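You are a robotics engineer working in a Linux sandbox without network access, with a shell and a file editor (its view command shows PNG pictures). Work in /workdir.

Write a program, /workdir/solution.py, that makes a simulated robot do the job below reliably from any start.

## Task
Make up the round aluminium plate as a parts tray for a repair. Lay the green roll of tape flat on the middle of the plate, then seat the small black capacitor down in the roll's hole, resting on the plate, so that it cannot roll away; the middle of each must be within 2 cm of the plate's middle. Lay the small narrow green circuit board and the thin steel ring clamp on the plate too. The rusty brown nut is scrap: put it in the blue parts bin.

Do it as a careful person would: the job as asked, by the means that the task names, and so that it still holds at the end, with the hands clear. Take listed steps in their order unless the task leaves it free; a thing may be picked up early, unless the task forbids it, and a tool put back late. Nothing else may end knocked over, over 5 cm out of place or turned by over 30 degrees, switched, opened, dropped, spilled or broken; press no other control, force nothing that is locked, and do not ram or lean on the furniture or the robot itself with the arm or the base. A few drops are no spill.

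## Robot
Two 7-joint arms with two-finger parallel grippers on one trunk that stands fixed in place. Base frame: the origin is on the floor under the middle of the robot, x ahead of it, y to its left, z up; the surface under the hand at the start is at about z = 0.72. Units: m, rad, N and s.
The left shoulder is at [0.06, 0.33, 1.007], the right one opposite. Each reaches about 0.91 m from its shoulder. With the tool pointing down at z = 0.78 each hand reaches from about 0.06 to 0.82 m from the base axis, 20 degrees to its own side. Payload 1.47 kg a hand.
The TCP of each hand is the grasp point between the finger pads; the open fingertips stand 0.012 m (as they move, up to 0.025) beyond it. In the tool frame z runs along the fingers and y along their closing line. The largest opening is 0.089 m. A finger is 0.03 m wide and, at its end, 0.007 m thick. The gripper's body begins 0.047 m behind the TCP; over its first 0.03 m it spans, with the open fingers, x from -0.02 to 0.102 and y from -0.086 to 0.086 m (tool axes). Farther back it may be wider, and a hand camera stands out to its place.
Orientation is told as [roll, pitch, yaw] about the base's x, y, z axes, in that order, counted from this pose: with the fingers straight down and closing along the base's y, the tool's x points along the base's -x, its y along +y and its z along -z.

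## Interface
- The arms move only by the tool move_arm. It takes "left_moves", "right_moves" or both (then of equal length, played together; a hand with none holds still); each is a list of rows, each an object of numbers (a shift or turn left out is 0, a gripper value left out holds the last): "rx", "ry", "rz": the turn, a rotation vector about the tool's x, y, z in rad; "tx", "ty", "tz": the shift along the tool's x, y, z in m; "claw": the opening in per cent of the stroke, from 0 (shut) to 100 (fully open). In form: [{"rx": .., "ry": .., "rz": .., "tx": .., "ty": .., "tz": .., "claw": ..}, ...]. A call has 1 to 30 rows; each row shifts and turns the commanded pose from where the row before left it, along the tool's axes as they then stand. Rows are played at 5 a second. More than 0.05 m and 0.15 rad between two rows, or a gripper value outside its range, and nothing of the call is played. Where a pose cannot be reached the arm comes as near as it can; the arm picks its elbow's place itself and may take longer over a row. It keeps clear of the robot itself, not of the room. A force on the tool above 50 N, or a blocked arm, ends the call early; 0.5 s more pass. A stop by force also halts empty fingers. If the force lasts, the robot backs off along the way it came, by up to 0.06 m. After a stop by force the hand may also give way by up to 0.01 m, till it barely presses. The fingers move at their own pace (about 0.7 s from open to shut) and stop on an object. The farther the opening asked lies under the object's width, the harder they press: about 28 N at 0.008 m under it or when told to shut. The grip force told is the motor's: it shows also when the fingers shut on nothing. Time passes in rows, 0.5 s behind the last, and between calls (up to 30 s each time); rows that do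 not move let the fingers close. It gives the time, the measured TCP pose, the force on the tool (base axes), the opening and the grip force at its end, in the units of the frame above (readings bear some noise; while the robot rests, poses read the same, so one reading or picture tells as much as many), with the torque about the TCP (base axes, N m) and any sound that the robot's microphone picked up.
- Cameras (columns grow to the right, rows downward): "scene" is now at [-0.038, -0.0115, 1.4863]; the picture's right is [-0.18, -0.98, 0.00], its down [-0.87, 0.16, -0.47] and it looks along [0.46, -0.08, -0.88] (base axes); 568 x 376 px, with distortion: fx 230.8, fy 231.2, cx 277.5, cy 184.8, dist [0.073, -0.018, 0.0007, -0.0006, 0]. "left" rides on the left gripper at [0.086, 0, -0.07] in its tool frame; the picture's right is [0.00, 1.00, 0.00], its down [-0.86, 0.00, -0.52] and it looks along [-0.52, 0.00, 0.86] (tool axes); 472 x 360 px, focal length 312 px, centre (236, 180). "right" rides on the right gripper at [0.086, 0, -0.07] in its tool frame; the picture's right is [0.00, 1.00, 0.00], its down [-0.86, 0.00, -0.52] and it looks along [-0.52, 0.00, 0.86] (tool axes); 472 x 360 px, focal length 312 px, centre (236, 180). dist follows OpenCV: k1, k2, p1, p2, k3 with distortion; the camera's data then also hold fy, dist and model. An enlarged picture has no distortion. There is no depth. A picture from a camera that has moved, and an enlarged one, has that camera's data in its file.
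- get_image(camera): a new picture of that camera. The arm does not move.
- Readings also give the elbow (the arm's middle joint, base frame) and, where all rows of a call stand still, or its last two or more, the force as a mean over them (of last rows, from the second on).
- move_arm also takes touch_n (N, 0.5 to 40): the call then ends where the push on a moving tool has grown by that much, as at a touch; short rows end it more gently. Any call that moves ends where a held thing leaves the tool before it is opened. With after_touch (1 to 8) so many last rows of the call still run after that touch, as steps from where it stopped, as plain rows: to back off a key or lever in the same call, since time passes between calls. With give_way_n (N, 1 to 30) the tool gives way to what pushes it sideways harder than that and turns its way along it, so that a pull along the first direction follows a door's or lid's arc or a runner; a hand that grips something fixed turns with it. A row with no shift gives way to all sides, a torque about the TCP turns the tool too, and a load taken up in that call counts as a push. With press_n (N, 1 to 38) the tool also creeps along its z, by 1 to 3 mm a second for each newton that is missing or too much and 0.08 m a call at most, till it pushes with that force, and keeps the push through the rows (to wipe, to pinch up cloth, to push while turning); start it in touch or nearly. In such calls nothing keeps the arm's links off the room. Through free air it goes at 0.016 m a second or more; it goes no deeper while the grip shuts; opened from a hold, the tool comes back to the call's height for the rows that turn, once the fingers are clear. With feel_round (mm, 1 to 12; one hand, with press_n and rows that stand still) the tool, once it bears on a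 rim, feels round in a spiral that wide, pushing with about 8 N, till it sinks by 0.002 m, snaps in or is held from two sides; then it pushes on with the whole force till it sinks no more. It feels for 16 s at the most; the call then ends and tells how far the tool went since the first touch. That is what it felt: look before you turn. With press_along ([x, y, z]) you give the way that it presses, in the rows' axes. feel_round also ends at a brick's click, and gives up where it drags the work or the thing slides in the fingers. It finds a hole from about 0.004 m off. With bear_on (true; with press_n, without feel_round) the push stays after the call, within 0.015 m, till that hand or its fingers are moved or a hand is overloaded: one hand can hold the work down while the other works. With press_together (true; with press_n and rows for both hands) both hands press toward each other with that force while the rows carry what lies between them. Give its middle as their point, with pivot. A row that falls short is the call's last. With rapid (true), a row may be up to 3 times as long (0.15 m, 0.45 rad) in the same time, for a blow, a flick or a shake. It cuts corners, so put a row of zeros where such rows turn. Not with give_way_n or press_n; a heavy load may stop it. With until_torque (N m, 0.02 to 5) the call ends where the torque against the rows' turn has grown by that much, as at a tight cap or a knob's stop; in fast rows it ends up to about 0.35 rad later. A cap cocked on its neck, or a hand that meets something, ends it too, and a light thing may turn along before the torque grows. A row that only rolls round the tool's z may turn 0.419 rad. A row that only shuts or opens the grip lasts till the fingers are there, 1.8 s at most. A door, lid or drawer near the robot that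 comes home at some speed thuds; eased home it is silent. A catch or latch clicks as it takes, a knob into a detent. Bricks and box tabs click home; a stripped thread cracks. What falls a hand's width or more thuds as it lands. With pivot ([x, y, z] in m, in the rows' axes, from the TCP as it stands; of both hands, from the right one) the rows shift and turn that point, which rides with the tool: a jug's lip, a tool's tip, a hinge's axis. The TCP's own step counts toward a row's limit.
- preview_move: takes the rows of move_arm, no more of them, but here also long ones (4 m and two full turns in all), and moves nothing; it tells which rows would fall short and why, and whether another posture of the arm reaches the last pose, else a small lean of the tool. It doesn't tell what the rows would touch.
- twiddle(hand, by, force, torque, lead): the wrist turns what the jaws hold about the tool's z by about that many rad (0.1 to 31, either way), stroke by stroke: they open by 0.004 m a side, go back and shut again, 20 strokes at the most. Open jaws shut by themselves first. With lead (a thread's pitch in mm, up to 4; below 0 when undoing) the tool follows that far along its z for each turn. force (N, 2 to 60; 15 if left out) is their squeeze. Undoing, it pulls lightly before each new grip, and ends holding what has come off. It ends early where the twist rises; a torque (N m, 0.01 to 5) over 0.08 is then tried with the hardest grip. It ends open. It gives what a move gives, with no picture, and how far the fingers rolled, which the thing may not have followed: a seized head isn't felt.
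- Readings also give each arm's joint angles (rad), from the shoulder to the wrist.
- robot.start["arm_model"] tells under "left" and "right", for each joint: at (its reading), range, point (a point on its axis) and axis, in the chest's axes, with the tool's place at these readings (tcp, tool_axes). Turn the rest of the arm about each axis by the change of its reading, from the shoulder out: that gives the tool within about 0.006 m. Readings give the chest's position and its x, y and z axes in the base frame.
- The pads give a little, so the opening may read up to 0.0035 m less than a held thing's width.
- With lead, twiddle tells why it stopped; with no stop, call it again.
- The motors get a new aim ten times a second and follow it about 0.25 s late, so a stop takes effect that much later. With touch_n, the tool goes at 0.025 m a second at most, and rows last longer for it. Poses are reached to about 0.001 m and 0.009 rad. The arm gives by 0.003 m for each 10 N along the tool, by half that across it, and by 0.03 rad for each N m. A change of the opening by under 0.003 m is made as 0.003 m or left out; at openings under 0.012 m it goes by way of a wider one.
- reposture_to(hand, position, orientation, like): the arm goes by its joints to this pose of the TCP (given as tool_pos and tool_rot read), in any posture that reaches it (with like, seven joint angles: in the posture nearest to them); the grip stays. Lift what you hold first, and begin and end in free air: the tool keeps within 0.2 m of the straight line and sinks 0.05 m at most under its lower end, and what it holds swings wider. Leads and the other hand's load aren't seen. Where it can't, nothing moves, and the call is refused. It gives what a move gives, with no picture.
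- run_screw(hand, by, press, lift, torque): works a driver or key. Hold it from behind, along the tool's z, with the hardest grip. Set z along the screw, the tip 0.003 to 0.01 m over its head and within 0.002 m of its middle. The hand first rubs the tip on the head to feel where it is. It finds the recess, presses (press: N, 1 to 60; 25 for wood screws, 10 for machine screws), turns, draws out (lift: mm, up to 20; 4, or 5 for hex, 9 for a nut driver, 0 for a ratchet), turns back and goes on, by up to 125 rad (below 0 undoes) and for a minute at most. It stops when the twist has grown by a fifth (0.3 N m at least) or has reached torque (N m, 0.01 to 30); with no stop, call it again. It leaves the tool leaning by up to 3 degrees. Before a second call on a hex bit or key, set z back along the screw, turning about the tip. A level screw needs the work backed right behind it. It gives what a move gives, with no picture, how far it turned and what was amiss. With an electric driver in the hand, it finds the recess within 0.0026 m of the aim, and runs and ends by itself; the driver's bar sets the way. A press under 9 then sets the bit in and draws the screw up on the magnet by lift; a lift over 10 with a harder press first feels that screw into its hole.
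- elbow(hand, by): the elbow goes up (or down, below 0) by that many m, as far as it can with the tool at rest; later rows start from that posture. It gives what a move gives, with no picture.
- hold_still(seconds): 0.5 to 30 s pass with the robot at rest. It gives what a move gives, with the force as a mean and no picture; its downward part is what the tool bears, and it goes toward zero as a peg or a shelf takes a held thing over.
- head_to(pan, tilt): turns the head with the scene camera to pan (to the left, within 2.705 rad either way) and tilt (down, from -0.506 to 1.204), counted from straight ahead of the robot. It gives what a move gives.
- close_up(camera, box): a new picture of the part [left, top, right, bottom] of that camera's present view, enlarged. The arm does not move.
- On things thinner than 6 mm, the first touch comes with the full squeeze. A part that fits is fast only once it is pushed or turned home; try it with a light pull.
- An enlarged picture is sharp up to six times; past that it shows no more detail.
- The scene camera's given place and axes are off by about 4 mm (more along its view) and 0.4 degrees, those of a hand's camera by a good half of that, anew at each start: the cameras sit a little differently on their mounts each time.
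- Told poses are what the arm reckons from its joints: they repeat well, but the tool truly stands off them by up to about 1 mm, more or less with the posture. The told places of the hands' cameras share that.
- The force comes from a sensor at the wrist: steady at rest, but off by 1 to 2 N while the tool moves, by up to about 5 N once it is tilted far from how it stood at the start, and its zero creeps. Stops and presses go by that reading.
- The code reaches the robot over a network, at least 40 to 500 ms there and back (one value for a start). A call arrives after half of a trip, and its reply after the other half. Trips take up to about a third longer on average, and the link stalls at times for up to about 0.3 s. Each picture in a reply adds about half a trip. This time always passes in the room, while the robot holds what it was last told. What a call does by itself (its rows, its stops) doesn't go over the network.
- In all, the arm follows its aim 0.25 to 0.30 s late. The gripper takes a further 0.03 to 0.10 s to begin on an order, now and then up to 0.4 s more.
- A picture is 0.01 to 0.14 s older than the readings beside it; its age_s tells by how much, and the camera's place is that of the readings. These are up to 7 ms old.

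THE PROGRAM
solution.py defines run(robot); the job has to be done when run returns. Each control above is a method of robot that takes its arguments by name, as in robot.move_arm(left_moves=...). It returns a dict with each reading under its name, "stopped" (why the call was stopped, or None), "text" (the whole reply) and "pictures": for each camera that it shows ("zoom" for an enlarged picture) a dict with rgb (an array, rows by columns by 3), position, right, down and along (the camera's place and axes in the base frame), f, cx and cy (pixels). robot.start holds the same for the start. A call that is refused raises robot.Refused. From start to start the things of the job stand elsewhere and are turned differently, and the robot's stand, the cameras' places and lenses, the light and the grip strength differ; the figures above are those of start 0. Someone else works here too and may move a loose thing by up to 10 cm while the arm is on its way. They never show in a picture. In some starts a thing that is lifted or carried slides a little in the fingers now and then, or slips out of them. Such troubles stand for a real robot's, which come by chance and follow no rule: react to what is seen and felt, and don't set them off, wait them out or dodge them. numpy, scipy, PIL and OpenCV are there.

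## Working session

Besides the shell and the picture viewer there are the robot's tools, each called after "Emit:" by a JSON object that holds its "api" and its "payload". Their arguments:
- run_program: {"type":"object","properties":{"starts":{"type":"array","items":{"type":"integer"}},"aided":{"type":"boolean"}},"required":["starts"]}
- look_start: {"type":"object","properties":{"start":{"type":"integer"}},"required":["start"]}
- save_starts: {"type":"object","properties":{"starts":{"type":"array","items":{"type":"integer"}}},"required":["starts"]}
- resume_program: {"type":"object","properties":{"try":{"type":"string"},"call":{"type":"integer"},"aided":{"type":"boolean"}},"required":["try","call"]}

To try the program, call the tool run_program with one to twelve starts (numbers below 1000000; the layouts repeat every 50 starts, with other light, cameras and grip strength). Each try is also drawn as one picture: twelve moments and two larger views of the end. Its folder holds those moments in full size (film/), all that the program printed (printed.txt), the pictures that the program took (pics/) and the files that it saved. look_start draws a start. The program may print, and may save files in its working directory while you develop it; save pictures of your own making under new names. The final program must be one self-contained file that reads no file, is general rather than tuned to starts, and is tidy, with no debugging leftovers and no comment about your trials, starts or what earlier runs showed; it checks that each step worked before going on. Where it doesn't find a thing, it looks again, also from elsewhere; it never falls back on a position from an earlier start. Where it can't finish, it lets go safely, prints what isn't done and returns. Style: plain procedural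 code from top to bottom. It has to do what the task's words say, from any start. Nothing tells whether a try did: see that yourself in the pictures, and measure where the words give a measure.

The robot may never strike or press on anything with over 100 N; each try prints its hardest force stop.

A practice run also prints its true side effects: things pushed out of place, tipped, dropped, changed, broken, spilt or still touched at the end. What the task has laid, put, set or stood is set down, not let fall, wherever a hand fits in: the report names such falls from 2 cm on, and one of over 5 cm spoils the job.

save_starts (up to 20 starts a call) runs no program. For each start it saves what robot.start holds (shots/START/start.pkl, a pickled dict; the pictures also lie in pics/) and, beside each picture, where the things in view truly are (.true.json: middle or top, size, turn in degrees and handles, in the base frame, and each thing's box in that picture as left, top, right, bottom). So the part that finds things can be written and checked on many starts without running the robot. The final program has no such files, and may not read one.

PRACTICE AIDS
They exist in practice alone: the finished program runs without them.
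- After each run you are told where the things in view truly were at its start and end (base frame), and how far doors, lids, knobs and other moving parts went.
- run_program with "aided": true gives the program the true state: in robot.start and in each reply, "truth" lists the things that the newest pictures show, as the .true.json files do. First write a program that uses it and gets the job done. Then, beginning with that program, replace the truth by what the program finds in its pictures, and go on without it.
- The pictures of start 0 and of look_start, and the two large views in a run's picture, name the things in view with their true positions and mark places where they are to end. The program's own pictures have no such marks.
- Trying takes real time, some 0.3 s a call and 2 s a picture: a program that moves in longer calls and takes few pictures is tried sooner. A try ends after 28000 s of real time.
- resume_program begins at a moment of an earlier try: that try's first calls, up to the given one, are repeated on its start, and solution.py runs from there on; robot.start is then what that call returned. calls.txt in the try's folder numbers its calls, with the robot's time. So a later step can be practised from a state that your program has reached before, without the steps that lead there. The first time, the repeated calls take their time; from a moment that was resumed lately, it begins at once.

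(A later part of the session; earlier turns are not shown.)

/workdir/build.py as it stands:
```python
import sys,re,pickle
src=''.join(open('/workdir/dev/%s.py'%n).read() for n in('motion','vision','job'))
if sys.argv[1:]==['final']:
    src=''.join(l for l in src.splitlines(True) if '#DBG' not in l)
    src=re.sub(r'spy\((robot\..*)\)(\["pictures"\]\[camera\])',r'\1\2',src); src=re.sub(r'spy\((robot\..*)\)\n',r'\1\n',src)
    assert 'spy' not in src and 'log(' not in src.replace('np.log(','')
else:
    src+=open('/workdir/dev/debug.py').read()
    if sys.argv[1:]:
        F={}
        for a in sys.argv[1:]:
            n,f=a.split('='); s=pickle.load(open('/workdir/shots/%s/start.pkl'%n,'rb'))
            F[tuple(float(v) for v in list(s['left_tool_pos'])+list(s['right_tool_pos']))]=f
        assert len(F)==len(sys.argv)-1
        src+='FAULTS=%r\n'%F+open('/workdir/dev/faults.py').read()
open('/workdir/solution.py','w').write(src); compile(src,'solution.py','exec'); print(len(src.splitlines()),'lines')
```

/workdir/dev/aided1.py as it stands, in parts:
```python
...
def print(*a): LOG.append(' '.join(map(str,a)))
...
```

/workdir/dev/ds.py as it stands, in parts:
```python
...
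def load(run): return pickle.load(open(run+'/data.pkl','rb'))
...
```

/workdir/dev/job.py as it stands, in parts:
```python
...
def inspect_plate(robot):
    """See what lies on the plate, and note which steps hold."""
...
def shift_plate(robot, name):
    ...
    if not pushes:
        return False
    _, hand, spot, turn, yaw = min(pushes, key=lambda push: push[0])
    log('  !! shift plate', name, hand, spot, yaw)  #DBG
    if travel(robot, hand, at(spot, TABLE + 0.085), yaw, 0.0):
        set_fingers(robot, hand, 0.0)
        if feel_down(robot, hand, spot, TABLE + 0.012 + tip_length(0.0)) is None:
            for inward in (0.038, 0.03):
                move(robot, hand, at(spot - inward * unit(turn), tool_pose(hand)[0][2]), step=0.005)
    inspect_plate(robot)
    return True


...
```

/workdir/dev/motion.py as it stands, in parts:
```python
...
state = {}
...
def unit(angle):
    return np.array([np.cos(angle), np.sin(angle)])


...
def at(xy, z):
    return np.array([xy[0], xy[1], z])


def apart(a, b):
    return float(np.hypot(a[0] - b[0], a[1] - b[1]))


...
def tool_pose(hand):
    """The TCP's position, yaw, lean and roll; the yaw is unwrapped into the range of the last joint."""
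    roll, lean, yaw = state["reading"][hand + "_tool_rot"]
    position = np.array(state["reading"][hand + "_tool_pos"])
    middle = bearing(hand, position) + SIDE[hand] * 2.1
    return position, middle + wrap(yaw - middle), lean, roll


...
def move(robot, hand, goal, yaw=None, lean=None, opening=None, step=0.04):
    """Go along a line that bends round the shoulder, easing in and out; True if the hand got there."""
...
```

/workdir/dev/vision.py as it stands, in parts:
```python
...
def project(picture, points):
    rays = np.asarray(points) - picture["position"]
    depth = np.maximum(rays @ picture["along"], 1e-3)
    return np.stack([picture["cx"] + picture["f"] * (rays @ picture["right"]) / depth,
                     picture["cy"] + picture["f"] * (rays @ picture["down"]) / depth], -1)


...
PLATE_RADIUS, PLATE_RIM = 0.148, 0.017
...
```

```bash
cd /workdir && for s in 7 9; do sed -n '/nut try 3/,$p' runs/038_start$s/log.txt | grep -E "survey|try|shift" | cut -c1-150 | uniq -c | head -40; done; cat dev/where.py
```

```text
      1 nut try 3 t=128
      1 survey {'nut': (([0.859, 0.235]), 0.58, 'e533.3')}
      1 survey {'nut': (([0.859, 0.235]), 0.57, 'e533.4')}
      1 survey {'nut': (([0.859, 0.235]), 0.57, 'e533.3')}
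      2 survey {}
      1 nut try 4 t=302
      2 survey {}
      1 nut try 5 t=381
      3 survey {}
      1 nut try 6 t=517
      1 survey {}
      1   !! shift plate nut right [ 0.39896626 -0.14514116] -0.38927319587704834
      1 nut try 7 t=572
      1 survey {}
      1 nut try 3 t=127
      2 survey {'nut': (([0.811, 0.233]), 0.59, 'e511.4')}
      1 survey {'nut': (([0.811, 0.233]), 0.59, 'e511.7')}
      5 survey {}
      1 nut try 4 t=432
      1 survey {}
      1   !! shift plate nut right [ 0.53906854 -0.10645181] -2.043102572780974
      1 nut try 5 t=489
      1 survey {}
      1 nut try 9 t=523
      1 survey {}
import pickle,sys,numpy as np,cv2
exec(open('/workdir/dev/motion.py').read()); exec(open('/workdir/dev/vision.py').read())
D=pickle.load(open('/workdir/runs/%s/data.pkl'%sys.argv[1],'rb')); c=np.array([float(v) for v in sys.argv[2:5]]); tiles=[]; seen=set()
for i,d in enumerate(D):
    if 'nut' not in d['truth'] or apart(d['truth']['nut']['centre'],c)>.002: continue
    F=[f for n,fs in d['found'] if n=='nut' for f in fs]
    if not any(n=='nut' for n,_ in d['found']): continue
    p=d['pic']; uv=project(p,c); h,w=p['rgb'].shape[:2]
    if not(10<uv[0]<w-10 and 10<uv[1]<h-10): continue
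    key=tuple(np.round(p['position']/.03))+tuple(np.round(uv/60))
    if key in seen or len(tiles)>7: continue
    seen.add(key)
    near=[f for f in F if apart(f['xy'],c)<.015]
    print(len(tiles),d['camera'],p['position'].round(2),[(f['shape'][:3],round(float(f['score']),2),round(f['bare'],2),round(f['warm'],2)) for f in near])
    s=int(0.045*p['f']/np.linalg.norm(c-p['position']))
    tiles.append(cv2.resize(cv2.getRectSubPix(p['rgb'],(2*s,2*s),tuple(map(float,uv))),(180,180),interpolation=cv2.INTER_CUBIC))
cv2.imwrite('/tmp/m.png',np.hstack(tiles)[...,::-1])
```

```bash
cd /workdir && python3 - <<'E'
import pickle,sys,numpy as np,cv2
exec(open('/workdir/dev/motion.py').read()); exec(open('/workdir/dev/vision.py').read())
rows=[]
for run,c in (('038_start7',[0.478,-0.138,0.726]),('038_start9',[0.475,-0.153,0.726])):
    D=pickle.load(open('/workdir/runs/%s/data.pkl'%run,'rb')); c=np.array(c); tiles=[]
    for i,d in list(enumerate(D))[-17:]:
        F=[f for n,fs in d['found'] if n=='nut' for f in fs]
        p=d['pic']; uv=project(p,c); h,w=p['rgb'].shape[:2]
        if not(10<uv[0]<w-10 and 10<uv[1]<h-10): continue
        near=[f for f in F if apart(f['xy'],c)<.02]
        print(run,len(tiles),d['camera'],p['position'].round(2),[(f['shape'][:3],round(float(f['score']),2),round(f['bare'],2),round(f['warm'],2),f['xy'].round(3)) for f in near])
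        s=int(0.06*p['f']/np.linalg.norm(c-p['position']))
        tiles.append(cv2.resize(cv2.getRectSubPix(p['rgb'],(2*s,2*s),tuple(map(float,uv))),(180,180),interpolation=cv2.INTER_CUBIC))
    tiles=(tiles+[np.zeros_like(tiles[0])]*7)[:7]; rows.append(np.hstack(tiles))
cv2.imwrite('/tmp/m.png',np.vstack(rows)[...,::-1])
E
```

```text
038_start7 0 right [ 0.39 -0.    1.11] []
038_start7 1 scene [-0.03  0.01  1.49] []
038_start7 2 scene [-0.03  0.01  1.49] [('nut', 0.82, 1.0, 0.09, array([ 0.477, -0.136])), ('upr', 0.9, 1.0, 0.15, array([ 0.475, -0.136]))]
038_start7 3 scene [-0.03  0.01  1.49] [('nut', 1.04, 1.0, 0.17, array([ 0.478, -0.136])), ('upr', 0.96, 1.0, 0.2, array([ 0.475, -0.136]))]
038_start7 4 scene [-0.03  0.01  1.49] [('nut', 1.05, 1.0, 0.19, array([ 0.477, -0.136])), ('upr', 0.97, 1.0, 0.2, array([ 0.475, -0.135]))]
038_start7 5 scene [-0.03  0.01  1.49] []
038_start7 6 left [0.28 0.15 1.12] [('nut', 0.75, 1.0, 0.14, array([ 0.478, -0.138])), ('upr', 0.96, 1.0, 0.18, array([ 0.476, -0.135]))]
038_start7 7 right [ 0.34 -0.06  1.11] [('nut', 0.8, 1.0, 0.14, array([ 0.478, -0.138])), ('upr', 0.7, 1.0, 0.16, array([ 0.476, -0.138]))]
038_start7 8 right [ 0.36 -0.31  1.11] [('nut', 0.6, 1.0, 0.14, array([ 0.478, -0.139])), ('upr', 0.65, 1.0, 0.16, array([ 0.477, -0.139]))]
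038_start9 0 right [ 0.34 -0.06  1.12] [('nut', 0.85, 0.96, 0.16, array([ 0.474, -0.155])), ('upr', 0.71, 0.97, 0.19, array([ 0.473, -0.154]))]
038_start9 1 right [ 0.36 -0.3   1.12] [('nut', 0.75, 1.0, 0.16, array([ 0.472, -0.154])), ('upr', 0.68, 1.0, 0.17, array([ 0.471, -0.156]))]
038_start9 2 scene [-0.03  0.01  1.49] []
038_start9 3 scene [-0.03  0.01  1.49] [('nut', 0.63, 1.0, 0.11, array([ 0.477, -0.152])), ('upr', 0.73, 1.0, 0.15, array([ 0.476, -0.152]))]
038_start9 4 scene [-0.03  0.01  1.49] [('nut', 0.93, 1.0, 0.17, array([ 0.479, -0.153])), ('upr', 0.83, 1.0, 0.2, array([ 0.476, -0.152]))]
038_start9 5 scene [-0.03  0.01  1.49] [('nut', 0.95, 1.0, 0.19, array([ 0.478, -0.153])), ('upr', 0.81, 1.0, 0.2, array([ 0.476, -0.152]))]
038_start9 6 scene [-0.03  0.01  1.49] []
038_start9 7 right [ 0.34 -0.06  1.12] [('nut', 0.88, 0.95, 0.16, array([ 0.475, -0.155])), ('upr', 0.65, 0.88, 0.18, array([ 0.475, -0.153]))]
038_start9 8 right [ 0.35 -0.3   1.12] [('nut', 0.78, 1.0, 0.16, array([ 0.472, -0.154])), ('upr', 0.69, 1.0, 0.18, array([ 0.471, -0.156]))]
```

View /tmp/m.png

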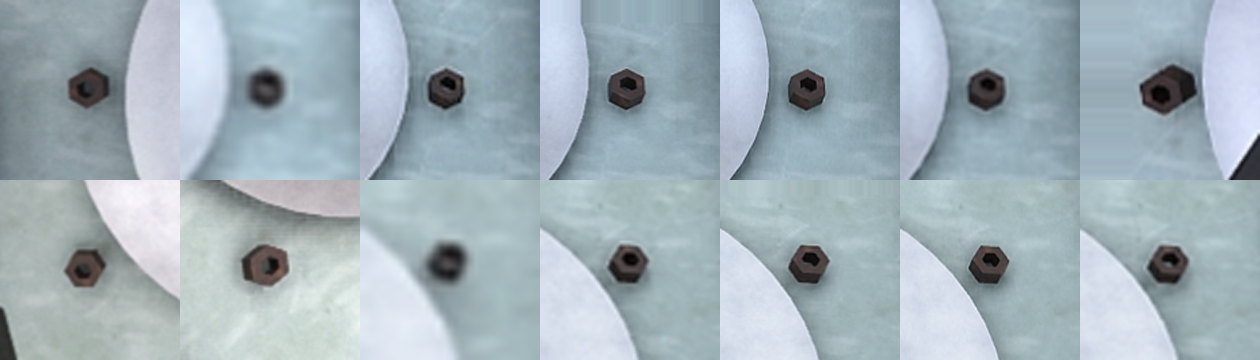

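```bash
cd /workdir && python3 - <<'E'
p='dev/job.py'; s=open(p).read()
old='''                move(robot, hand, at(spot - inward * unit(turn), tool_pose(hand)[0][2]), step=0.005)
    inspect_plate(robot)
'''
new='''                move(robot, hand, at(spot - inward * unit(turn), tool_pose(hand)[0][2]), step=0.005)
    state["vain"] = [(other, xy) for other, xy in state["vain"] if apart(xy, middle) > PLATE_RADIUS + 0.03]
    inspect_plate(robot)
'''
assert old in s
s=s.replace(old,new); open(p,'w').write(s)
E
python3 build.py 7=rim-2 9=rim3 11=rim5 14=fly14
```

```text
1359 lines
```

Emit:
{"api": "run_program", "payload": {"starts": [7,9,11,14], "aided": true}}

```text
start 7: the program ran to its end; ended at 645 s after 388 calls; force stops 0; side effects: none; picture: runs/039_start7/film.png
truly, at the start (base frame, m): insulating tape middle [0.316, 0.352, 0.729], turned 33.0 degrees; aluminium plate middle [0.46, 0.03, 0.729], turned -90.0 degrees; small black capacitor middle [0.594, 0.35, 0.728], turned -67.0 degrees; green circuit board middle [0.691, 0.234, 0.723], turned 28.0 degrees; steel neck clamp middle [0.443, 0.336, 0.722], turned 141.0 degrees; rusty nut middle [0.404, 0.456, 0.726], turned 178.0 degrees; salvage bin middle [0.558, -0.28, 0.782], turned 92.0 degrees
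truly, at the end (base frame, m): insulating tape middle [0.316, 0.352, 0.729], turned 33.0 degrees; aluminium plate middle [0.473, 0.036, 0.729], turned -93.0 degrees; small black capacitor middle [0.594, 0.35, 0.728], turned -67.0 degrees; green circuit board middle [0.691, 0.234, 0.723], turned 28.0 degrees; steel neck clamp middle [0.443, 0.336, 0.722], turned 141.0 degrees; rusty nut middle [0.526, -0.28, 0.73], turned 1.0 degrees; salvage bin middle [0.558, -0.28, 0.783], turned 92.0 degrees
truly, parts that move: pliers handle turns from 0 (shut) to 32 (open) degrees: 0.1 at the start, 0.1 to 0.1 on the way, 0.1 at the end; television channel up key slides from 0 (shut) to 2 (open) mm: -0 at the start, -0 to -0 on the way, -0 at the end; television channel down key slides from 0 (shut) to 2 (open) mm: -0 at the start, -0 to -0 on the way, -0 at the end; television volume up key slides from 0 (shut) to 2 (open) mm: -0 at the start, -0 to -0 on the way, -0 at the end; television volume down key slides from 0 (shut) to 2 (open) mm: -0 at the start, -0 to -0 on the way, -0 at the end; television menu key slides from 0 (shut) to 2 (open) mm: -0 at the start, -0 to -0 on the way, -0 at the end

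start 9: the program ran to its end; ended at 577 s after 345 calls; force stops 0; side effects: none; picture: runs/039_start9/film.png
truly, at the start (base frame, m): insulating tape middle [0.498, 0.194, 0.729], turned 88.0 degrees; aluminium plate middle [0.378, -0.009, 0.729], turned -177.0 degrees; small black capacitor middle [0.527, 0.286, 0.728], turned 170.0 degrees; green circuit board middle [0.487, 0.303, 0.723], turned 83.0 degrees; steel neck clamp middle [0.732, 0.135, 0.722], turned -5.0 degrees; rusty nut middle [0.273, 0.388, 0.726], turned -84.0 degrees; salvage bin middle [0.475, -0.325, 0.782], turned 98.0 degrees
truly, at the end (base frame, m): insulating tape middle [0.498, 0.194, 0.729], turned 88.0 degrees; aluminium plate middle [0.362, -0.015, 0.729], turned -177.0 degrees; small black capacitor middle [0.527, 0.286, 0.728], turned 170.0 degrees; green circuit board middle [0.487, 0.303, 0.723], turned 83.0 degrees; steel neck clamp middle [0.732, 0.135, 0.722], turned -5.0 degrees; rusty nut middle [0.44, -0.331, 0.73], turned 67.0 degrees; salvage bin middle [0.475, -0.325, 0.783], turned 98.0 degrees
truly, parts that move: pliers handle turns from 0 (shut) to 32 (open) degrees: 0.1 at the start, 0.1 to 0.1 on the way, 0.1 at the end; television channel up key slides from 0 (shut) to 2 (open) mm: -0 at the start, -0 to -0 on the way, -0 at the end; television channel down key slides from 0 (shut) to 2 (open) mm: -0 at the start, -0 to -0 on the way, -0 at the end; television volume up key slides from 0 (shut) to 2 (open) mm: -0 at the start, -0 to -0 on the way, -0 at the end; television volume down key slides from 0 (shut) to 2 (open) mm: -0 at the start, -0 to -0 on the way, -0 at the end

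start 11: the program ran to its end; ended at 419 s after 238 calls; force stops 0; side effects: none; picture: runs/039_start11/film.png
truly, at the start (base frame, m): insulating tape middle [0.438, 0.379, 0.729], turned 49.0 degrees; aluminium plate middle [0.432, 0.03, 0.729], turned -91.0 degrees; small black capacitor middle [0.298, 0.374, 0.728], turned 151.0 degrees; green circuit board middle [0.791, 0.037, 0.723], turned -6.0 degrees; steel neck clamp middle [0.653, 0.24, 0.722], turned 131.0 degrees; rusty nut middle [0.539, 0.326, 0.726], turned 159.0 degrees; salvage bin middle [0.466, -0.233, 0.782], turned -87.0 degrees; television front frame middle [0.717, 0.549, 0.884], turned -71.0 degrees; purple toothbrush middle [0.727, 0.325, 0.728], turned 24.0 degrees
truly, at the end (base frame, m): insulating tape middle [0.438, 0.379, 0.729], turned 49.0 degrees; aluminium plate middle [0.418, 0.025, 0.729], turned -93.0 degrees; small black capacitor middle [0.298, 0.374, 0.728], turned 151.0 degrees; green circuit board middle [0.791, 0.037, 0.723], turned -6.0 degrees; steel neck clamp middle [0.653, 0.24, 0.722], turned 131.0 degrees; rusty nut middle [0.44, -0.235, 0.73], turned -38.0 degrees; salvage bin middle [0.466, -0.233, 0.783], turned -87.0 degrees
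truly, parts that move: television volume down key slides from 0 (shut) to 2 (open) mm: -0 at the start, -0 to -0 on the way, -0 at the end; pliers handle turns from 0 (shut) to 32 (open) degrees: 0.1 at the start, 0.1 to 0.1 on the way, 0.1 at the end; television channel up key slides from 0 (shut) to 2 (open) mm: -0 at the start, -0 to -0 on the way, -0 at the end; television channel down key slides from 0 (shut) to 2 (open) mm: -0 at the start, -0 to -0 on the way, -0 at the end; television volume up key slides from 0 (shut) to 2 (open) mm: -0 at the start, -0 to -0 on the way, -0 at the end

start 14: the program ran to its end; ended at 336 s after 178 calls; force stops 0; side effects: none; picture: runs/039_start14/film.png
truly, at the start (base frame, m): insulating tape middle [0.308, 0.203, 0.729], turned -167.0 degrees; aluminium plate middle [0.41, -0.07, 0.729], turned -90.0 degrees; small black capacitor middle [0.383, 0.265, 0.728], turned -163.0 degrees; green circuit board middle [0.612, -0.031, 0.723], turned 41.0 degrees; steel neck clamp middle [0.397, 0.123, 0.722], turned 7.0 degrees; rusty nut middle [0.335, 0.287, 0.726], turned -55.0 degrees; salvage bin middle [0.45, -0.372, 0.782], turned 146.0 degrees
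truly, at the end (base frame, m): insulating tape middle [0.308, 0.203, 0.729], turned -167.0 degrees; aluminium plate middle [0.387, -0.052, 0.729], turned -88.0 degrees; small black capacitor middle [0.383, 0.265, 0.728], turned -163.0 degrees; green circuit board middle [0.612, -0.031, 0.723], turned 41.0 degrees; steel neck clamp middle [0.397, 0.123, 0.722], turned 7.0 degrees; rusty nut middle [0.72, -0.285, 0.01], turned 176.0 degrees; salvage bin middle [0.45, -0.372, 0.783], turned 146.0 degrees
truly, parts that move: television channel up key slides from 0 (shut) to 2 (open) mm: -0 at the start, -0 to -0 on the way, -0 at the end; television channel down key slides from 0 (shut) to 2 (open) mm: -0 at the start, -0 to -0 on the way, -0 at the end; television volume up key slides from 0 (shut) to 2 (open) mm: -0 at the start, -0 to -0 on the way, -0 at the end; television volume down key slides from 0 (shut) to 2 (open) mm: -0 at the start, -0 to -0 on the way, -0 at the end; television menu key slides from 0 (shut) to 2 (open) mm: -0 at the start, -0 to -0 on the way, -0 at the end; television power key slides from 0 (shut) to 2 (open) mm: -0 at the start, -0 to -0 on the way, -0 at the end; pliers handle turns from 0 (shut) to 32 (open) degrees: 0.1 at the start, 0.1 to 0.1 on the way, 0.1 at the end
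Not done: the nut is not in the bin
```

```bash
cd /workdir; python3 build.py final && awk 'length>120' solution.py; grep -nE "DBG|spy|\blog\(|note\(|keep\(|imwrite|open\(|truth" solution.py; python3 -m pyflakes solution.py 2>&1 | head; cp solution.py old/solution_final3.py; cp -r dev old/dev_final3; grep -n "#" solution.py | cut -c1-170
```

```text
1181 lines
231:    light = np.log(cv2.GaussianBlur(picture["rgb"].mean(2).astype(np.float32), (0, 0), 0.8) + 40)
355:    red, green, blue = cv2.split(np.log(pixels(smooth, uv) + 6))
362:    glare = np.maximum(green, blue) > np.log(256)
python3.13: No module named pyflakes
11:# What is known about the robot and the bench; run() lists its entries.
14:# ---------------------------------------------------------------- moving the arms
206:# ---------------------------------------------------------------- taking pictures
209:# Edges of an open fingertip that its camera sees against the ground, in tool axes.
285:# ---------------------------------------------------------------- finding things in pictures
306:# Each shape: its colour cue, its turn of symmetry (0 if round), and its outlines as
307:# (corner points, +1 if the cue lies inside the outline and -1 if outside).
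320:# The ranges in which the measures of each shape must lie.
332:# The height over the bench at which each thing shows best.
335:# The parts on which a dropped one may come to lie, and their heights.
373:        # The tape's dark green must not merge with a dark part that lies against it or on it.
503:        # There is no room for it beside that part, so it lies on top, and nearer to the camera than it seemed.
513:        # The plate's rim may hide some of its outline.
531:# ---------------------------------------------------------------- keeping track of things
680:# ---------------------------------------------------------------- picking up
681:# The ways to pinch each shape: yaw of the hand against the shape's, width, height of the part,
682:# height of the fingertips over the ground, how far askew the fingers may close, and a cost.
683:# The capacitor is held high, so that it reaches into the tape's hole when the fingers rest on the tape.
693:# The hand, in tool axes, as sections (x, half width, z) and as points on them.
734:    # A nut that has fallen beside the bin is taken however it is turned, the hand leaning away from the wall.
778:    # Once the left hand has come for the nut it keeps the task, or the hands might take turns at the edge of reach.
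799:    # A part may seem to lie differently from each side, so the later looks keep to the side they are on.
828:        # The close look can be fooled by reflections; a part seen twice in the same place from above lies still.
919:    # Fingers that have sunk past what the part lies on come back up, so as not to take both.
928:    # Tape that is near the middle with the capacitor in it is barely lifted, so that it takes the capacitor along.
950:# ---------------------------------------------------------------- setting down
1012:                # Board and clamp go on one side of the tape, which leaves the nut a free way to the bin.
1048:        # A capacitor that has slid in the fingers may catch on the tape: then try a little to either side.
1122:# ---------------------------------------------------------------- the job
1162:        reading=robot.start,  # the robot's newest readings
1163:        things={},  # where each thing was last found
1164:        done=set(),  # the steps that were seen to hold
1165:        out=set(),  # the hands that are over the bench
1166:        frames={},  # each camera's last whole picture
1167:        mounts={hand: (0.15, np.zeros(3)) for hand in SIDE},  # each hand camera's alignment: score and shift
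1168:        vain=[],  # places where a thing was sought in vain
1169:        failed=[],  # places and yaws of grasps that failed
1170:        dropped={},  # where a part slipped out of the fingers
```

Emit:
{"api": "run_program", "payload": {"starts": [100,101,102,103,105,106,108,109,110,111,112,113]}}

```text
start 100: the program ran to its end; ended at 275 s after 181 calls; force stops 0; side effects: none; picture: runs/040_start100/film.png
truly, at the start (base frame, m): insulating tape middle [0.279, 0.39, 0.729], turned -156.0 degrees; aluminium plate middle [0.41, -0.02, 0.729], turned -90.0 degrees; small black capacitor middle [0.613, 0.186, 0.728], turned -14.0 degrees; green circuit board middle [0.491, 0.189, 0.723], turned -68.0 degrees; steel neck clamp middle [0.649, 0.029, 0.722], turned 67.0 degrees; rusty nut middle [0.476, 0.372, 0.726], turned -18.0 degrees; salvage bin middle [0.488, -0.319, 0.782], turned 177.0 degrees
truly, at the end (base frame, m): insulating tape middle [0.409, -0.02, 0.731], turned -159.0 degrees; aluminium plate middle [0.41, -0.02, 0.729], turned -90.0 degrees; small black capacitor middle [0.41, -0.021, 0.73], turned -13.0 degrees; green circuit board middle [0.474, 0.007, 0.725], turned -69.0 degrees; steel neck clamp middle [0.402, 0.046, 0.724], turned 131.0 degrees; rusty nut middle [0.487, -0.353, 0.73], turned 146.0 degrees; salvage bin middle [0.488, -0.319, 0.783], turned 177.0 degrees
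truly, parts that move: pliers handle turns from 0 (shut) to 32 (open) degrees: 0.1 at the start, 0.1 to 0.1 on the way, 0.1 at the end

start 101: the program ran to its end; ended at 249 s after 140 calls; force stops 0; side effects: none; picture: runs/040_start101/film.png
truly, at the start (base frame, m): insulating tape middle [0.274, 0.247, 0.729], turned -19.0 degrees; aluminium plate middle [0.41, -0.02, 0.729], turned -90.0 degrees; small black capacitor middle [0.513, 0.211, 0.728], turned 66.0 degrees; green circuit board middle [0.617, 0.024, 0.723], turned -151.0 degrees; steel neck clamp middle [0.587, 0.173, 0.722], turned -22.0 degrees; rusty nut middle [0.419, 0.381, 0.726], turned 27.0 degrees; salvage bin middle [0.388, -0.331, 0.782], turned -106.0 degrees
truly, at the end (base frame, m): insulating tape middle [0.409, -0.019, 0.731], turned -18.0 degrees; aluminium plate middle [0.41, -0.02, 0.729], turned -90.0 degrees; small black capacitor middle [0.41, -0.02, 0.73], turned 65.0 degrees; green circuit board middle [0.377, 0.042, 0.725], turned -151.0 degrees; steel neck clamp middle [0.339, -0.019, 0.724], turned -22.0 degrees; rusty nut middle [0.422, -0.34, 0.73], turned -16.0 degrees; salvage bin middle [0.388, -0.331, 0.783], turned -106.0 degrees
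truly, parts that move: pliers handle turns from 0 (shut) to 32 (open) degrees: 0.1 at the start, 0.1 to 0.1 on the way, 0.1 at the end

start 102: the program ran to its end; ended at 199 s after 118 calls; force stops 0; side effects: none; picture: runs/040_start102/film.png
truly, at the start (base frame, m): insulating tape middle [0.377, 0.203, 0.729], turned 107.0 degrees; aluminium plate middle [0.452, -0.009, 0.729], turned 0.0 degrees; small black capacitor middle [0.491, 0.344, 0.728], turned -32.0 degrees; green circuit board middle [0.723, 0.096, 0.723], turned 71.0 degrees; steel neck clamp middle [0.704, 0.187, 0.722], turned -145.0 degrees; rusty nut middle [0.446, 0.203, 0.726], turned -141.0 degrees; salvage bin middle [0.326, -0.349, 0.782], turned 55.0 degrees
truly, at the end (base frame, m): insulating tape middle [0.454, -0.008, 0.731], turned 107.0 degrees; aluminium plate middle [0.452, -0.009, 0.729], turned 0.0 degrees; small black capacitor middle [0.45, -0.008, 0.73], turned -35.0 degrees; green circuit board middle [0.52, -0.022, 0.725], turned 79.0 degrees; steel neck clamp middle [0.492, 0.048, 0.724], turned -100.0 degrees; rusty nut middle [0.354, -0.367, 0.73], turned 145.0 degrees; salvage bin middle [0.326, -0.349, 0.783], turned 55.0 degrees
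truly, parts that move: pliers handle turns from 0 (shut) to 32 (open) degrees: 0.1 at the start, 0.1 to 0.1 on the way, 0.1 at the end

start 103: the program ran to its end; ended at 255 s after 155 calls; force stops 0; side effects: none; picture: runs/040_start103/film.png
truly, at the start (base frame, m): insulating tape middle [0.451, 0.237, 0.729], turned 92.0 degrees; aluminium plate middle [0.48, -0.064, 0.729], turned 86.0 degrees; small black capacitor middle [0.298, 0.159, 0.728], turned 27.0 degrees; green circuit board middle [0.766, 0.049, 0.723], turned -69.0 degrees; steel neck clamp middle [0.569, 0.22, 0.722], turned -103.0 degrees; rusty nut middle [0.423, 0.373, 0.726], turned 88.0 degrees; salvage bin middle [0.43, -0.398, 0.782], turned -165.0 degrees
truly, at the end (base frame, m): insulating tape middle [0.482, -0.063, 0.731], turned 91.0 degrees; aluminium plate middle [0.48, -0.064, 0.729], turned 86.0 degrees; small black capacitor middle [0.482, -0.065, 0.73], turned 27.0 degrees; green circuit board middle [0.53, -0.014, 0.725], turned -46.0 degrees; steel neck clamp middle [0.525, -0.109, 0.724], turned -13.0 degrees; rusty nut middle [0.441, -0.433, 0.73], turned -15.0 degrees; salvage bin middle [0.43, -0.398, 0.783], turned -165.0 degrees
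truly, parts that move: pliers handle turns from 0 (shut) to 32 (open) degrees: 0.1 at the start, 0.1 to 0.1 on the way, 0.1 at the end

start 105: the program ran to its end; ended at 216 s after 118 calls; force stops 0; side effects: none; picture: runs/040_start105/film.png
truly, at the start (base frame, m): insulating tape middle [0.313, 0.293, 0.729], turned 29.0 degrees; aluminium plate middle [0.336, -0.078, 0.729], turned -6.0 degrees; small black capacitor middle [0.418, 0.331, 0.728], turned 160.0 degrees; green circuit board middle [0.687, 0.091, 0.723], turned -32.0 degrees; steel neck clamp middle [0.402, 0.182, 0.722], turned -29.0 degrees; rusty nut middle [0.426, 0.127, 0.726], turned 111.0 degrees; salvage bin middle [0.527, -0.396, 0.782], turned 6.0 degrees
truly, at the end (base frame, m): insulating tape middle [0.335, -0.077, 0.731], turned 30.0 degrees; aluminium plate middle [0.336, -0.078, 0.729], turned -6.0 degrees; small black capacitor middle [0.335, -0.078, 0.73], turned 160.0 degrees; green circuit board middle [0.373, -0.016, 0.725], turned -32.0 degrees; steel neck clamp middle [0.402, -0.083, 0.724], turned -29.0 degrees; rusty nut middle [0.532, -0.429, 0.73], turned 36.0 degrees; salvage bin middle [0.527, -0.396, 0.783], turned 6.0 degrees
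truly, parts that move: pliers handle turns from 0 (shut) to 32 (open) degrees: 0.1 at the start, 0.1 to 0.1 on the way, 0.1 at the end

start 106: the program ran to its end; ended at 268 s after 161 calls; force stops 0; side effects: none; picture: runs/040_start106/film.png
truly, at the start (base frame, m): insulating tape middle [0.35, 0.275, 0.729], turned -167.0 degrees; aluminium plate middle [0.41, -0.02, 0.729], turned -90.0 degrees; small black capacitor middle [0.248, 0.169, 0.728], turned -65.0 degrees; green circuit board middle [0.623, 0.108, 0.723], turned -148.0 degrees; steel neck clamp middle [0.594, 0.178, 0.722], turned -126.0 degrees; rusty nut middle [0.47, 0.368, 0.726], turned 42.0 degrees; salvage bin middle [0.358, -0.32, 0.782], turned 9.0 degrees
truly, at the end (base frame, m): insulating tape middle [0.412, -0.021, 0.731], turned -163.0 degrees; aluminium plate middle [0.41, -0.02, 0.729], turned -90.0 degrees; small black capacitor middle [0.412, -0.023, 0.73], turned -66.0 degrees; green circuit board middle [0.372, 0.039, 0.725], turned -148.0 degrees; steel neck clamp middle [0.346, -0.037, 0.724], turned -140.0 degrees; rusty nut middle [0.363, -0.354, 0.73], turned 39.0 degrees; salvage bin middle [0.358, -0.32, 0.783], turned 9.0 degrees
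truly, parts that move: pliers handle turns from 0 (shut) to 32 (open) degrees: 0.1 at the start, 0.1 to 0.1 on the way, 0.1 at the end

start 108: the program ran to its end; ended at 234 s after 121 calls; force stops 0; side effects: none; picture: runs/040_start108/film.png
truly, at the start (base frame, m): insulating tape middle [0.349, 0.233, 0.729], turned -10.0 degrees; aluminium plate middle [0.41, -0.07, 0.729], turned -90.0 degrees; small black capacitor middle [0.487, 0.277, 0.728], turned 32.0 degrees; green circuit board middle [0.735, 0.034, 0.723], turned -54.0 degrees; steel neck clamp middle [0.567, 0.182, 0.722], turned -5.0 degrees; rusty nut middle [0.311, 0.312, 0.726], turned 63.0 degrees; salvage bin middle [0.344, -0.334, 0.782], turned 77.0 degrees
truly, at the end (base frame, m): insulating tape middle [0.41, -0.07, 0.731], turned -10.0 degrees; aluminium plate middle [0.41, -0.07, 0.729], turned -90.0 degrees; small black capacitor middle [0.409, -0.07, 0.73], turned 34.0 degrees; green circuit board middle [0.462, -0.031, 0.725], turned -54.0 degrees; steel neck clamp middle [0.464, -0.106, 0.724], turned -28.0 degrees; rusty nut middle [0.31, -0.325, 0.73], turned -133.0 degrees; salvage bin middle [0.344, -0.334, 0.783], turned 77.0 degrees
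truly, parts that move: pliers handle turns from 0 (shut) to 32 (open) degrees: 0.1 at the start, 0.1 to 0.1 on the way, 0.1 at the end

start 109: the program ran to its end; ended at 264 s after 134 calls; force stops 0; side effects: none; picture: runs/040_start109/film.png
truly, at the start (base frame, m): insulating tape middle [0.498, 0.194, 0.729], turned 88.0 degrees; aluminium plate middle [0.378, -0.009, 0.729], turned -177.0 degrees; small black capacitor middle [0.527, 0.286, 0.728], turned 170.0 degrees; green circuit board middle [0.487, 0.303, 0.723], turned 83.0 degrees; steel neck clamp middle [0.732, 0.135, 0.722], turned -5.0 degrees; rusty nut middle [0.273, 0.388, 0.726], turned -84.0 degrees; salvage bin middle [0.475, -0.325, 0.782], turned 98.0 degrees
truly, at the end (base frame, m): insulating tape middle [0.381, -0.011, 0.731], turned 88.0 degrees; aluminium plate middle [0.378, -0.009, 0.729], turned -177.0 degrees; small black capacitor middle [0.38, -0.012, 0.73], turned 170.0 degrees; green circuit board middle [0.309, 0.003, 0.725], turned 82.0 degrees; steel neck clamp middle [0.36, -0.076, 0.724], turned 76.0 degrees; rusty nut middle [0.441, -0.33, 0.73], turned 67.0 degrees; salvage bin middle [0.475, -0.325, 0.783], turned 98.0 degrees
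truly, parts that move: pliers handle turns from 0 (shut) to 32 (open) degrees: 0.1 at the start, 0.1 to 0.1 on the way, 0.1 at the end

start 110: the program ran to its end; ended at 232 s after 122 calls; force stops 0; side effects: none; picture: runs/040_start110/film.png
truly, at the start (base frame, m): insulating tape middle [0.422, 0.247, 0.729], turned -78.0 degrees; aluminium plate middle [0.41, -0.12, 0.729], turned -90.0 degrees; small black capacitor middle [0.419, 0.316, 0.728], turned -132.0 degrees; green circuit board middle [0.696, -0.037, 0.723], turned -81.0 degrees; steel neck clamp middle [0.614, -0.08, 0.722], turned 51.0 degrees; rusty nut middle [0.5, 0.058, 0.726], turned -180.0 degrees; salvage bin middle [0.476, -0.427, 0.782], turned -133.0 degrees
truly, at the end (base frame, m): insulating tape middle [0.409, -0.12, 0.731], turned -79.0 degrees; aluminium plate middle [0.41, -0.12, 0.729], turned -90.0 degrees; small black capacitor middle [0.411, -0.121, 0.73], turned -133.0 degrees; green circuit board middle [0.479, -0.107, 0.725], turned -81.0 degrees; steel neck clamp middle [0.42, -0.058, 0.724], turned 111.0 degrees; rusty nut middle [0.5, -0.451, 0.73], turned 138.0 degrees; salvage bin middle [0.476, -0.427, 0.783], turned -133.0 degrees
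truly, parts that move: pliers handle turns from 0 (shut) to 32 (open) degrees: 0.1 at the start, 0.1 to 0.1 on the way, 0.1 at the end

start 111: the program ran to its end; ended at 246 s after 139 calls; force stops 0; side effects: none; picture: runs/040_start111/film.png
truly, at the start (base frame, m): insulating tape middle [0.438, 0.379, 0.729], turned 49.0 degrees; aluminium plate middle [0.432, 0.03, 0.729], turned -91.0 degrees; small black capacitor middle [0.298, 0.374, 0.728], turned 151.0 degrees; green circuit board middle [0.791, 0.037, 0.723], turned -6.0 degrees; steel neck clamp middle [0.653, 0.24, 0.722], turned 131.0 degrees; rusty nut middle [0.539, 0.326, 0.726], turned 159.0 degrees; salvage bin middle [0.466, -0.233, 0.782], turned -87.0 degrees
truly, at the end (base frame, m): insulating tape middle [0.432, 0.031, 0.731], turned 48.0 degrees; aluminium plate middle [0.432, 0.03, 0.729], turned -91.0 degrees; small black capacitor middle [0.43, 0.032, 0.73], turned 151.0 degrees; green circuit board middle [0.423, -0.04, 0.725], turned -7.0 degrees; steel neck clamp middle [0.425, 0.095, 0.724], turned 132.0 degrees; rusty nut middle [0.432, -0.234, 0.73], turned -57.0 degrees; salvage bin middle [0.466, -0.233, 0.783], turned -87.0 degrees
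truly, parts that move: pliers handle turns from 0 (shut) to 32 (open) degrees: 0.1 at the start, 0.1 to 0.1 on the way, 0.1 at the end

start 112: the program ran to its end; ended at 278 s after 162 calls; force stops 0; side effects: none; picture: runs/040_start112/film.png
truly, at the start (base frame, m): insulating tape middle [0.334, 0.237, 0.729], turned -125.0 degrees; aluminium plate middle [0.41, -0.02, 0.729], turned -90.0 degrees; small black capacitor middle [0.585, 0.018, 0.728], turned 86.0 degrees; green circuit board middle [0.741, 0.11, 0.723], turned -145.0 degrees; steel neck clamp middle [0.464, 0.217, 0.722], turned 129.0 degrees; rusty nut middle [0.493, 0.283, 0.726], turned 31.0 degrees; salvage bin middle [0.323, -0.364, 0.782], turned -77.0 degrees
truly, at the end (base frame, m): insulating tape middle [0.412, -0.019, 0.731], turned -125.0 degrees; aluminium plate middle [0.41, -0.02, 0.729], turned -90.0 degrees; small black capacitor middle [0.416, -0.022, 0.73], turned 56.0 degrees; green circuit board middle [0.434, -0.084, 0.725], turned -161.0 degrees; steel neck clamp middle [0.43, 0.046, 0.724], turned 109.0 degrees; rusty nut middle [0.291, -0.37, 0.73], turned -167.0 degrees; salvage bin middle [0.323, -0.364, 0.783], turned -77.0 degrees
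truly, parts that move: pliers handle turns from 0 (shut) to 32 (open) degrees: 0.1 at the start, 0.1 to 0.1 on the way, 0.1 at the end

start 113: the program ran to its end; ended at 200 s after 118 calls; force stops 0; side effects: none; picture: runs/040_start113/film.png
truly, at the start (base frame, m): insulating tape middle [0.31, 0.391, 0.729], turned -102.0 degrees; aluminium plate middle [0.396, -0.032, 0.729], turned 4.0 degrees; small black capacitor middle [0.308, 0.23, 0.728], turned -13.0 degrees; green circuit board middle [0.673, 0.034, 0.723], turned 153.0 degrees; steel neck clamp middle [0.421, 0.249, 0.722], turned -112.0 degrees; rusty nut middle [0.586, 0.143, 0.726], turned -118.0 degrees; salvage bin middle [0.321, -0.335, 0.782], turned -167.0 degrees
truly, at the end (base frame, m): insulating tape middle [0.395, -0.034, 0.731], turned -102.0 degrees; aluminium plate middle [0.396, -0.032, 0.729], turned 4.0 degrees; small black capacitor middle [0.394, -0.034, 0.73], turned -13.0 degrees; green circuit board middle [0.428, 0.029, 0.725], turned 152.0 degrees; steel neck clamp middle [0.468, -0.041, 0.724], turned -157.0 degrees; rusty nut middle [0.329, -0.37, 0.73], turned -76.0 degrees; salvage bin middle [0.321, -0.335, 0.783], turned -167.0 degrees
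truly, parts that move: pliers handle turns from 0 (shut) to 32 (open) degrees: 0.1 at the start, 0.1 to 0.1 on the way, 0.1 at the end
```

```bash
cd /workdir && cmp solution.py old/solution_final3.py && echo same; ls runs/040_start100; for d in runs/040_*; do echo "$d printed: $(cat $d/printed.txt | wc -c) bytes; slips: $(grep -ciE 'left the tool|leaves the tool|slipp' $d/calls.txt)"; done; head -5 runs/040_start100/calls.txt
```

```text
same
calls.txt
film
film.png
pics
printed.txt
solution.py
runs/040_start100 printed: 0 bytes; slips: 0
runs/040_start101 printed: 0 bytes; slips: 0
runs/040_start102 printed: 0 bytes; slips: 0
runs/040_start103 printed: 0 bytes; slips: 0
runs/040_start105 printed: 0 bytes; slips: 0
runs/040_start106 printed: 0 bytes; slips: 0
runs/040_start108 printed: 0 bytes; slips: 0
runs/040_start109 printed: 0 bytes; slips: 0
runs/040_start110 printed: 0 bytes; slips: 0
runs/040_start111 printed: 0 bytes; slips: 0
runs/040_start112 printed: 0 bytes; slips: 0
runs/040_start113 printed: 0 bytes; slips: 0
1 3.2 s move_arm
2 5.7 s move_arm
3 7.9 s reposture_to
4 9.0 s head_to
5 9.1 s get_image
```

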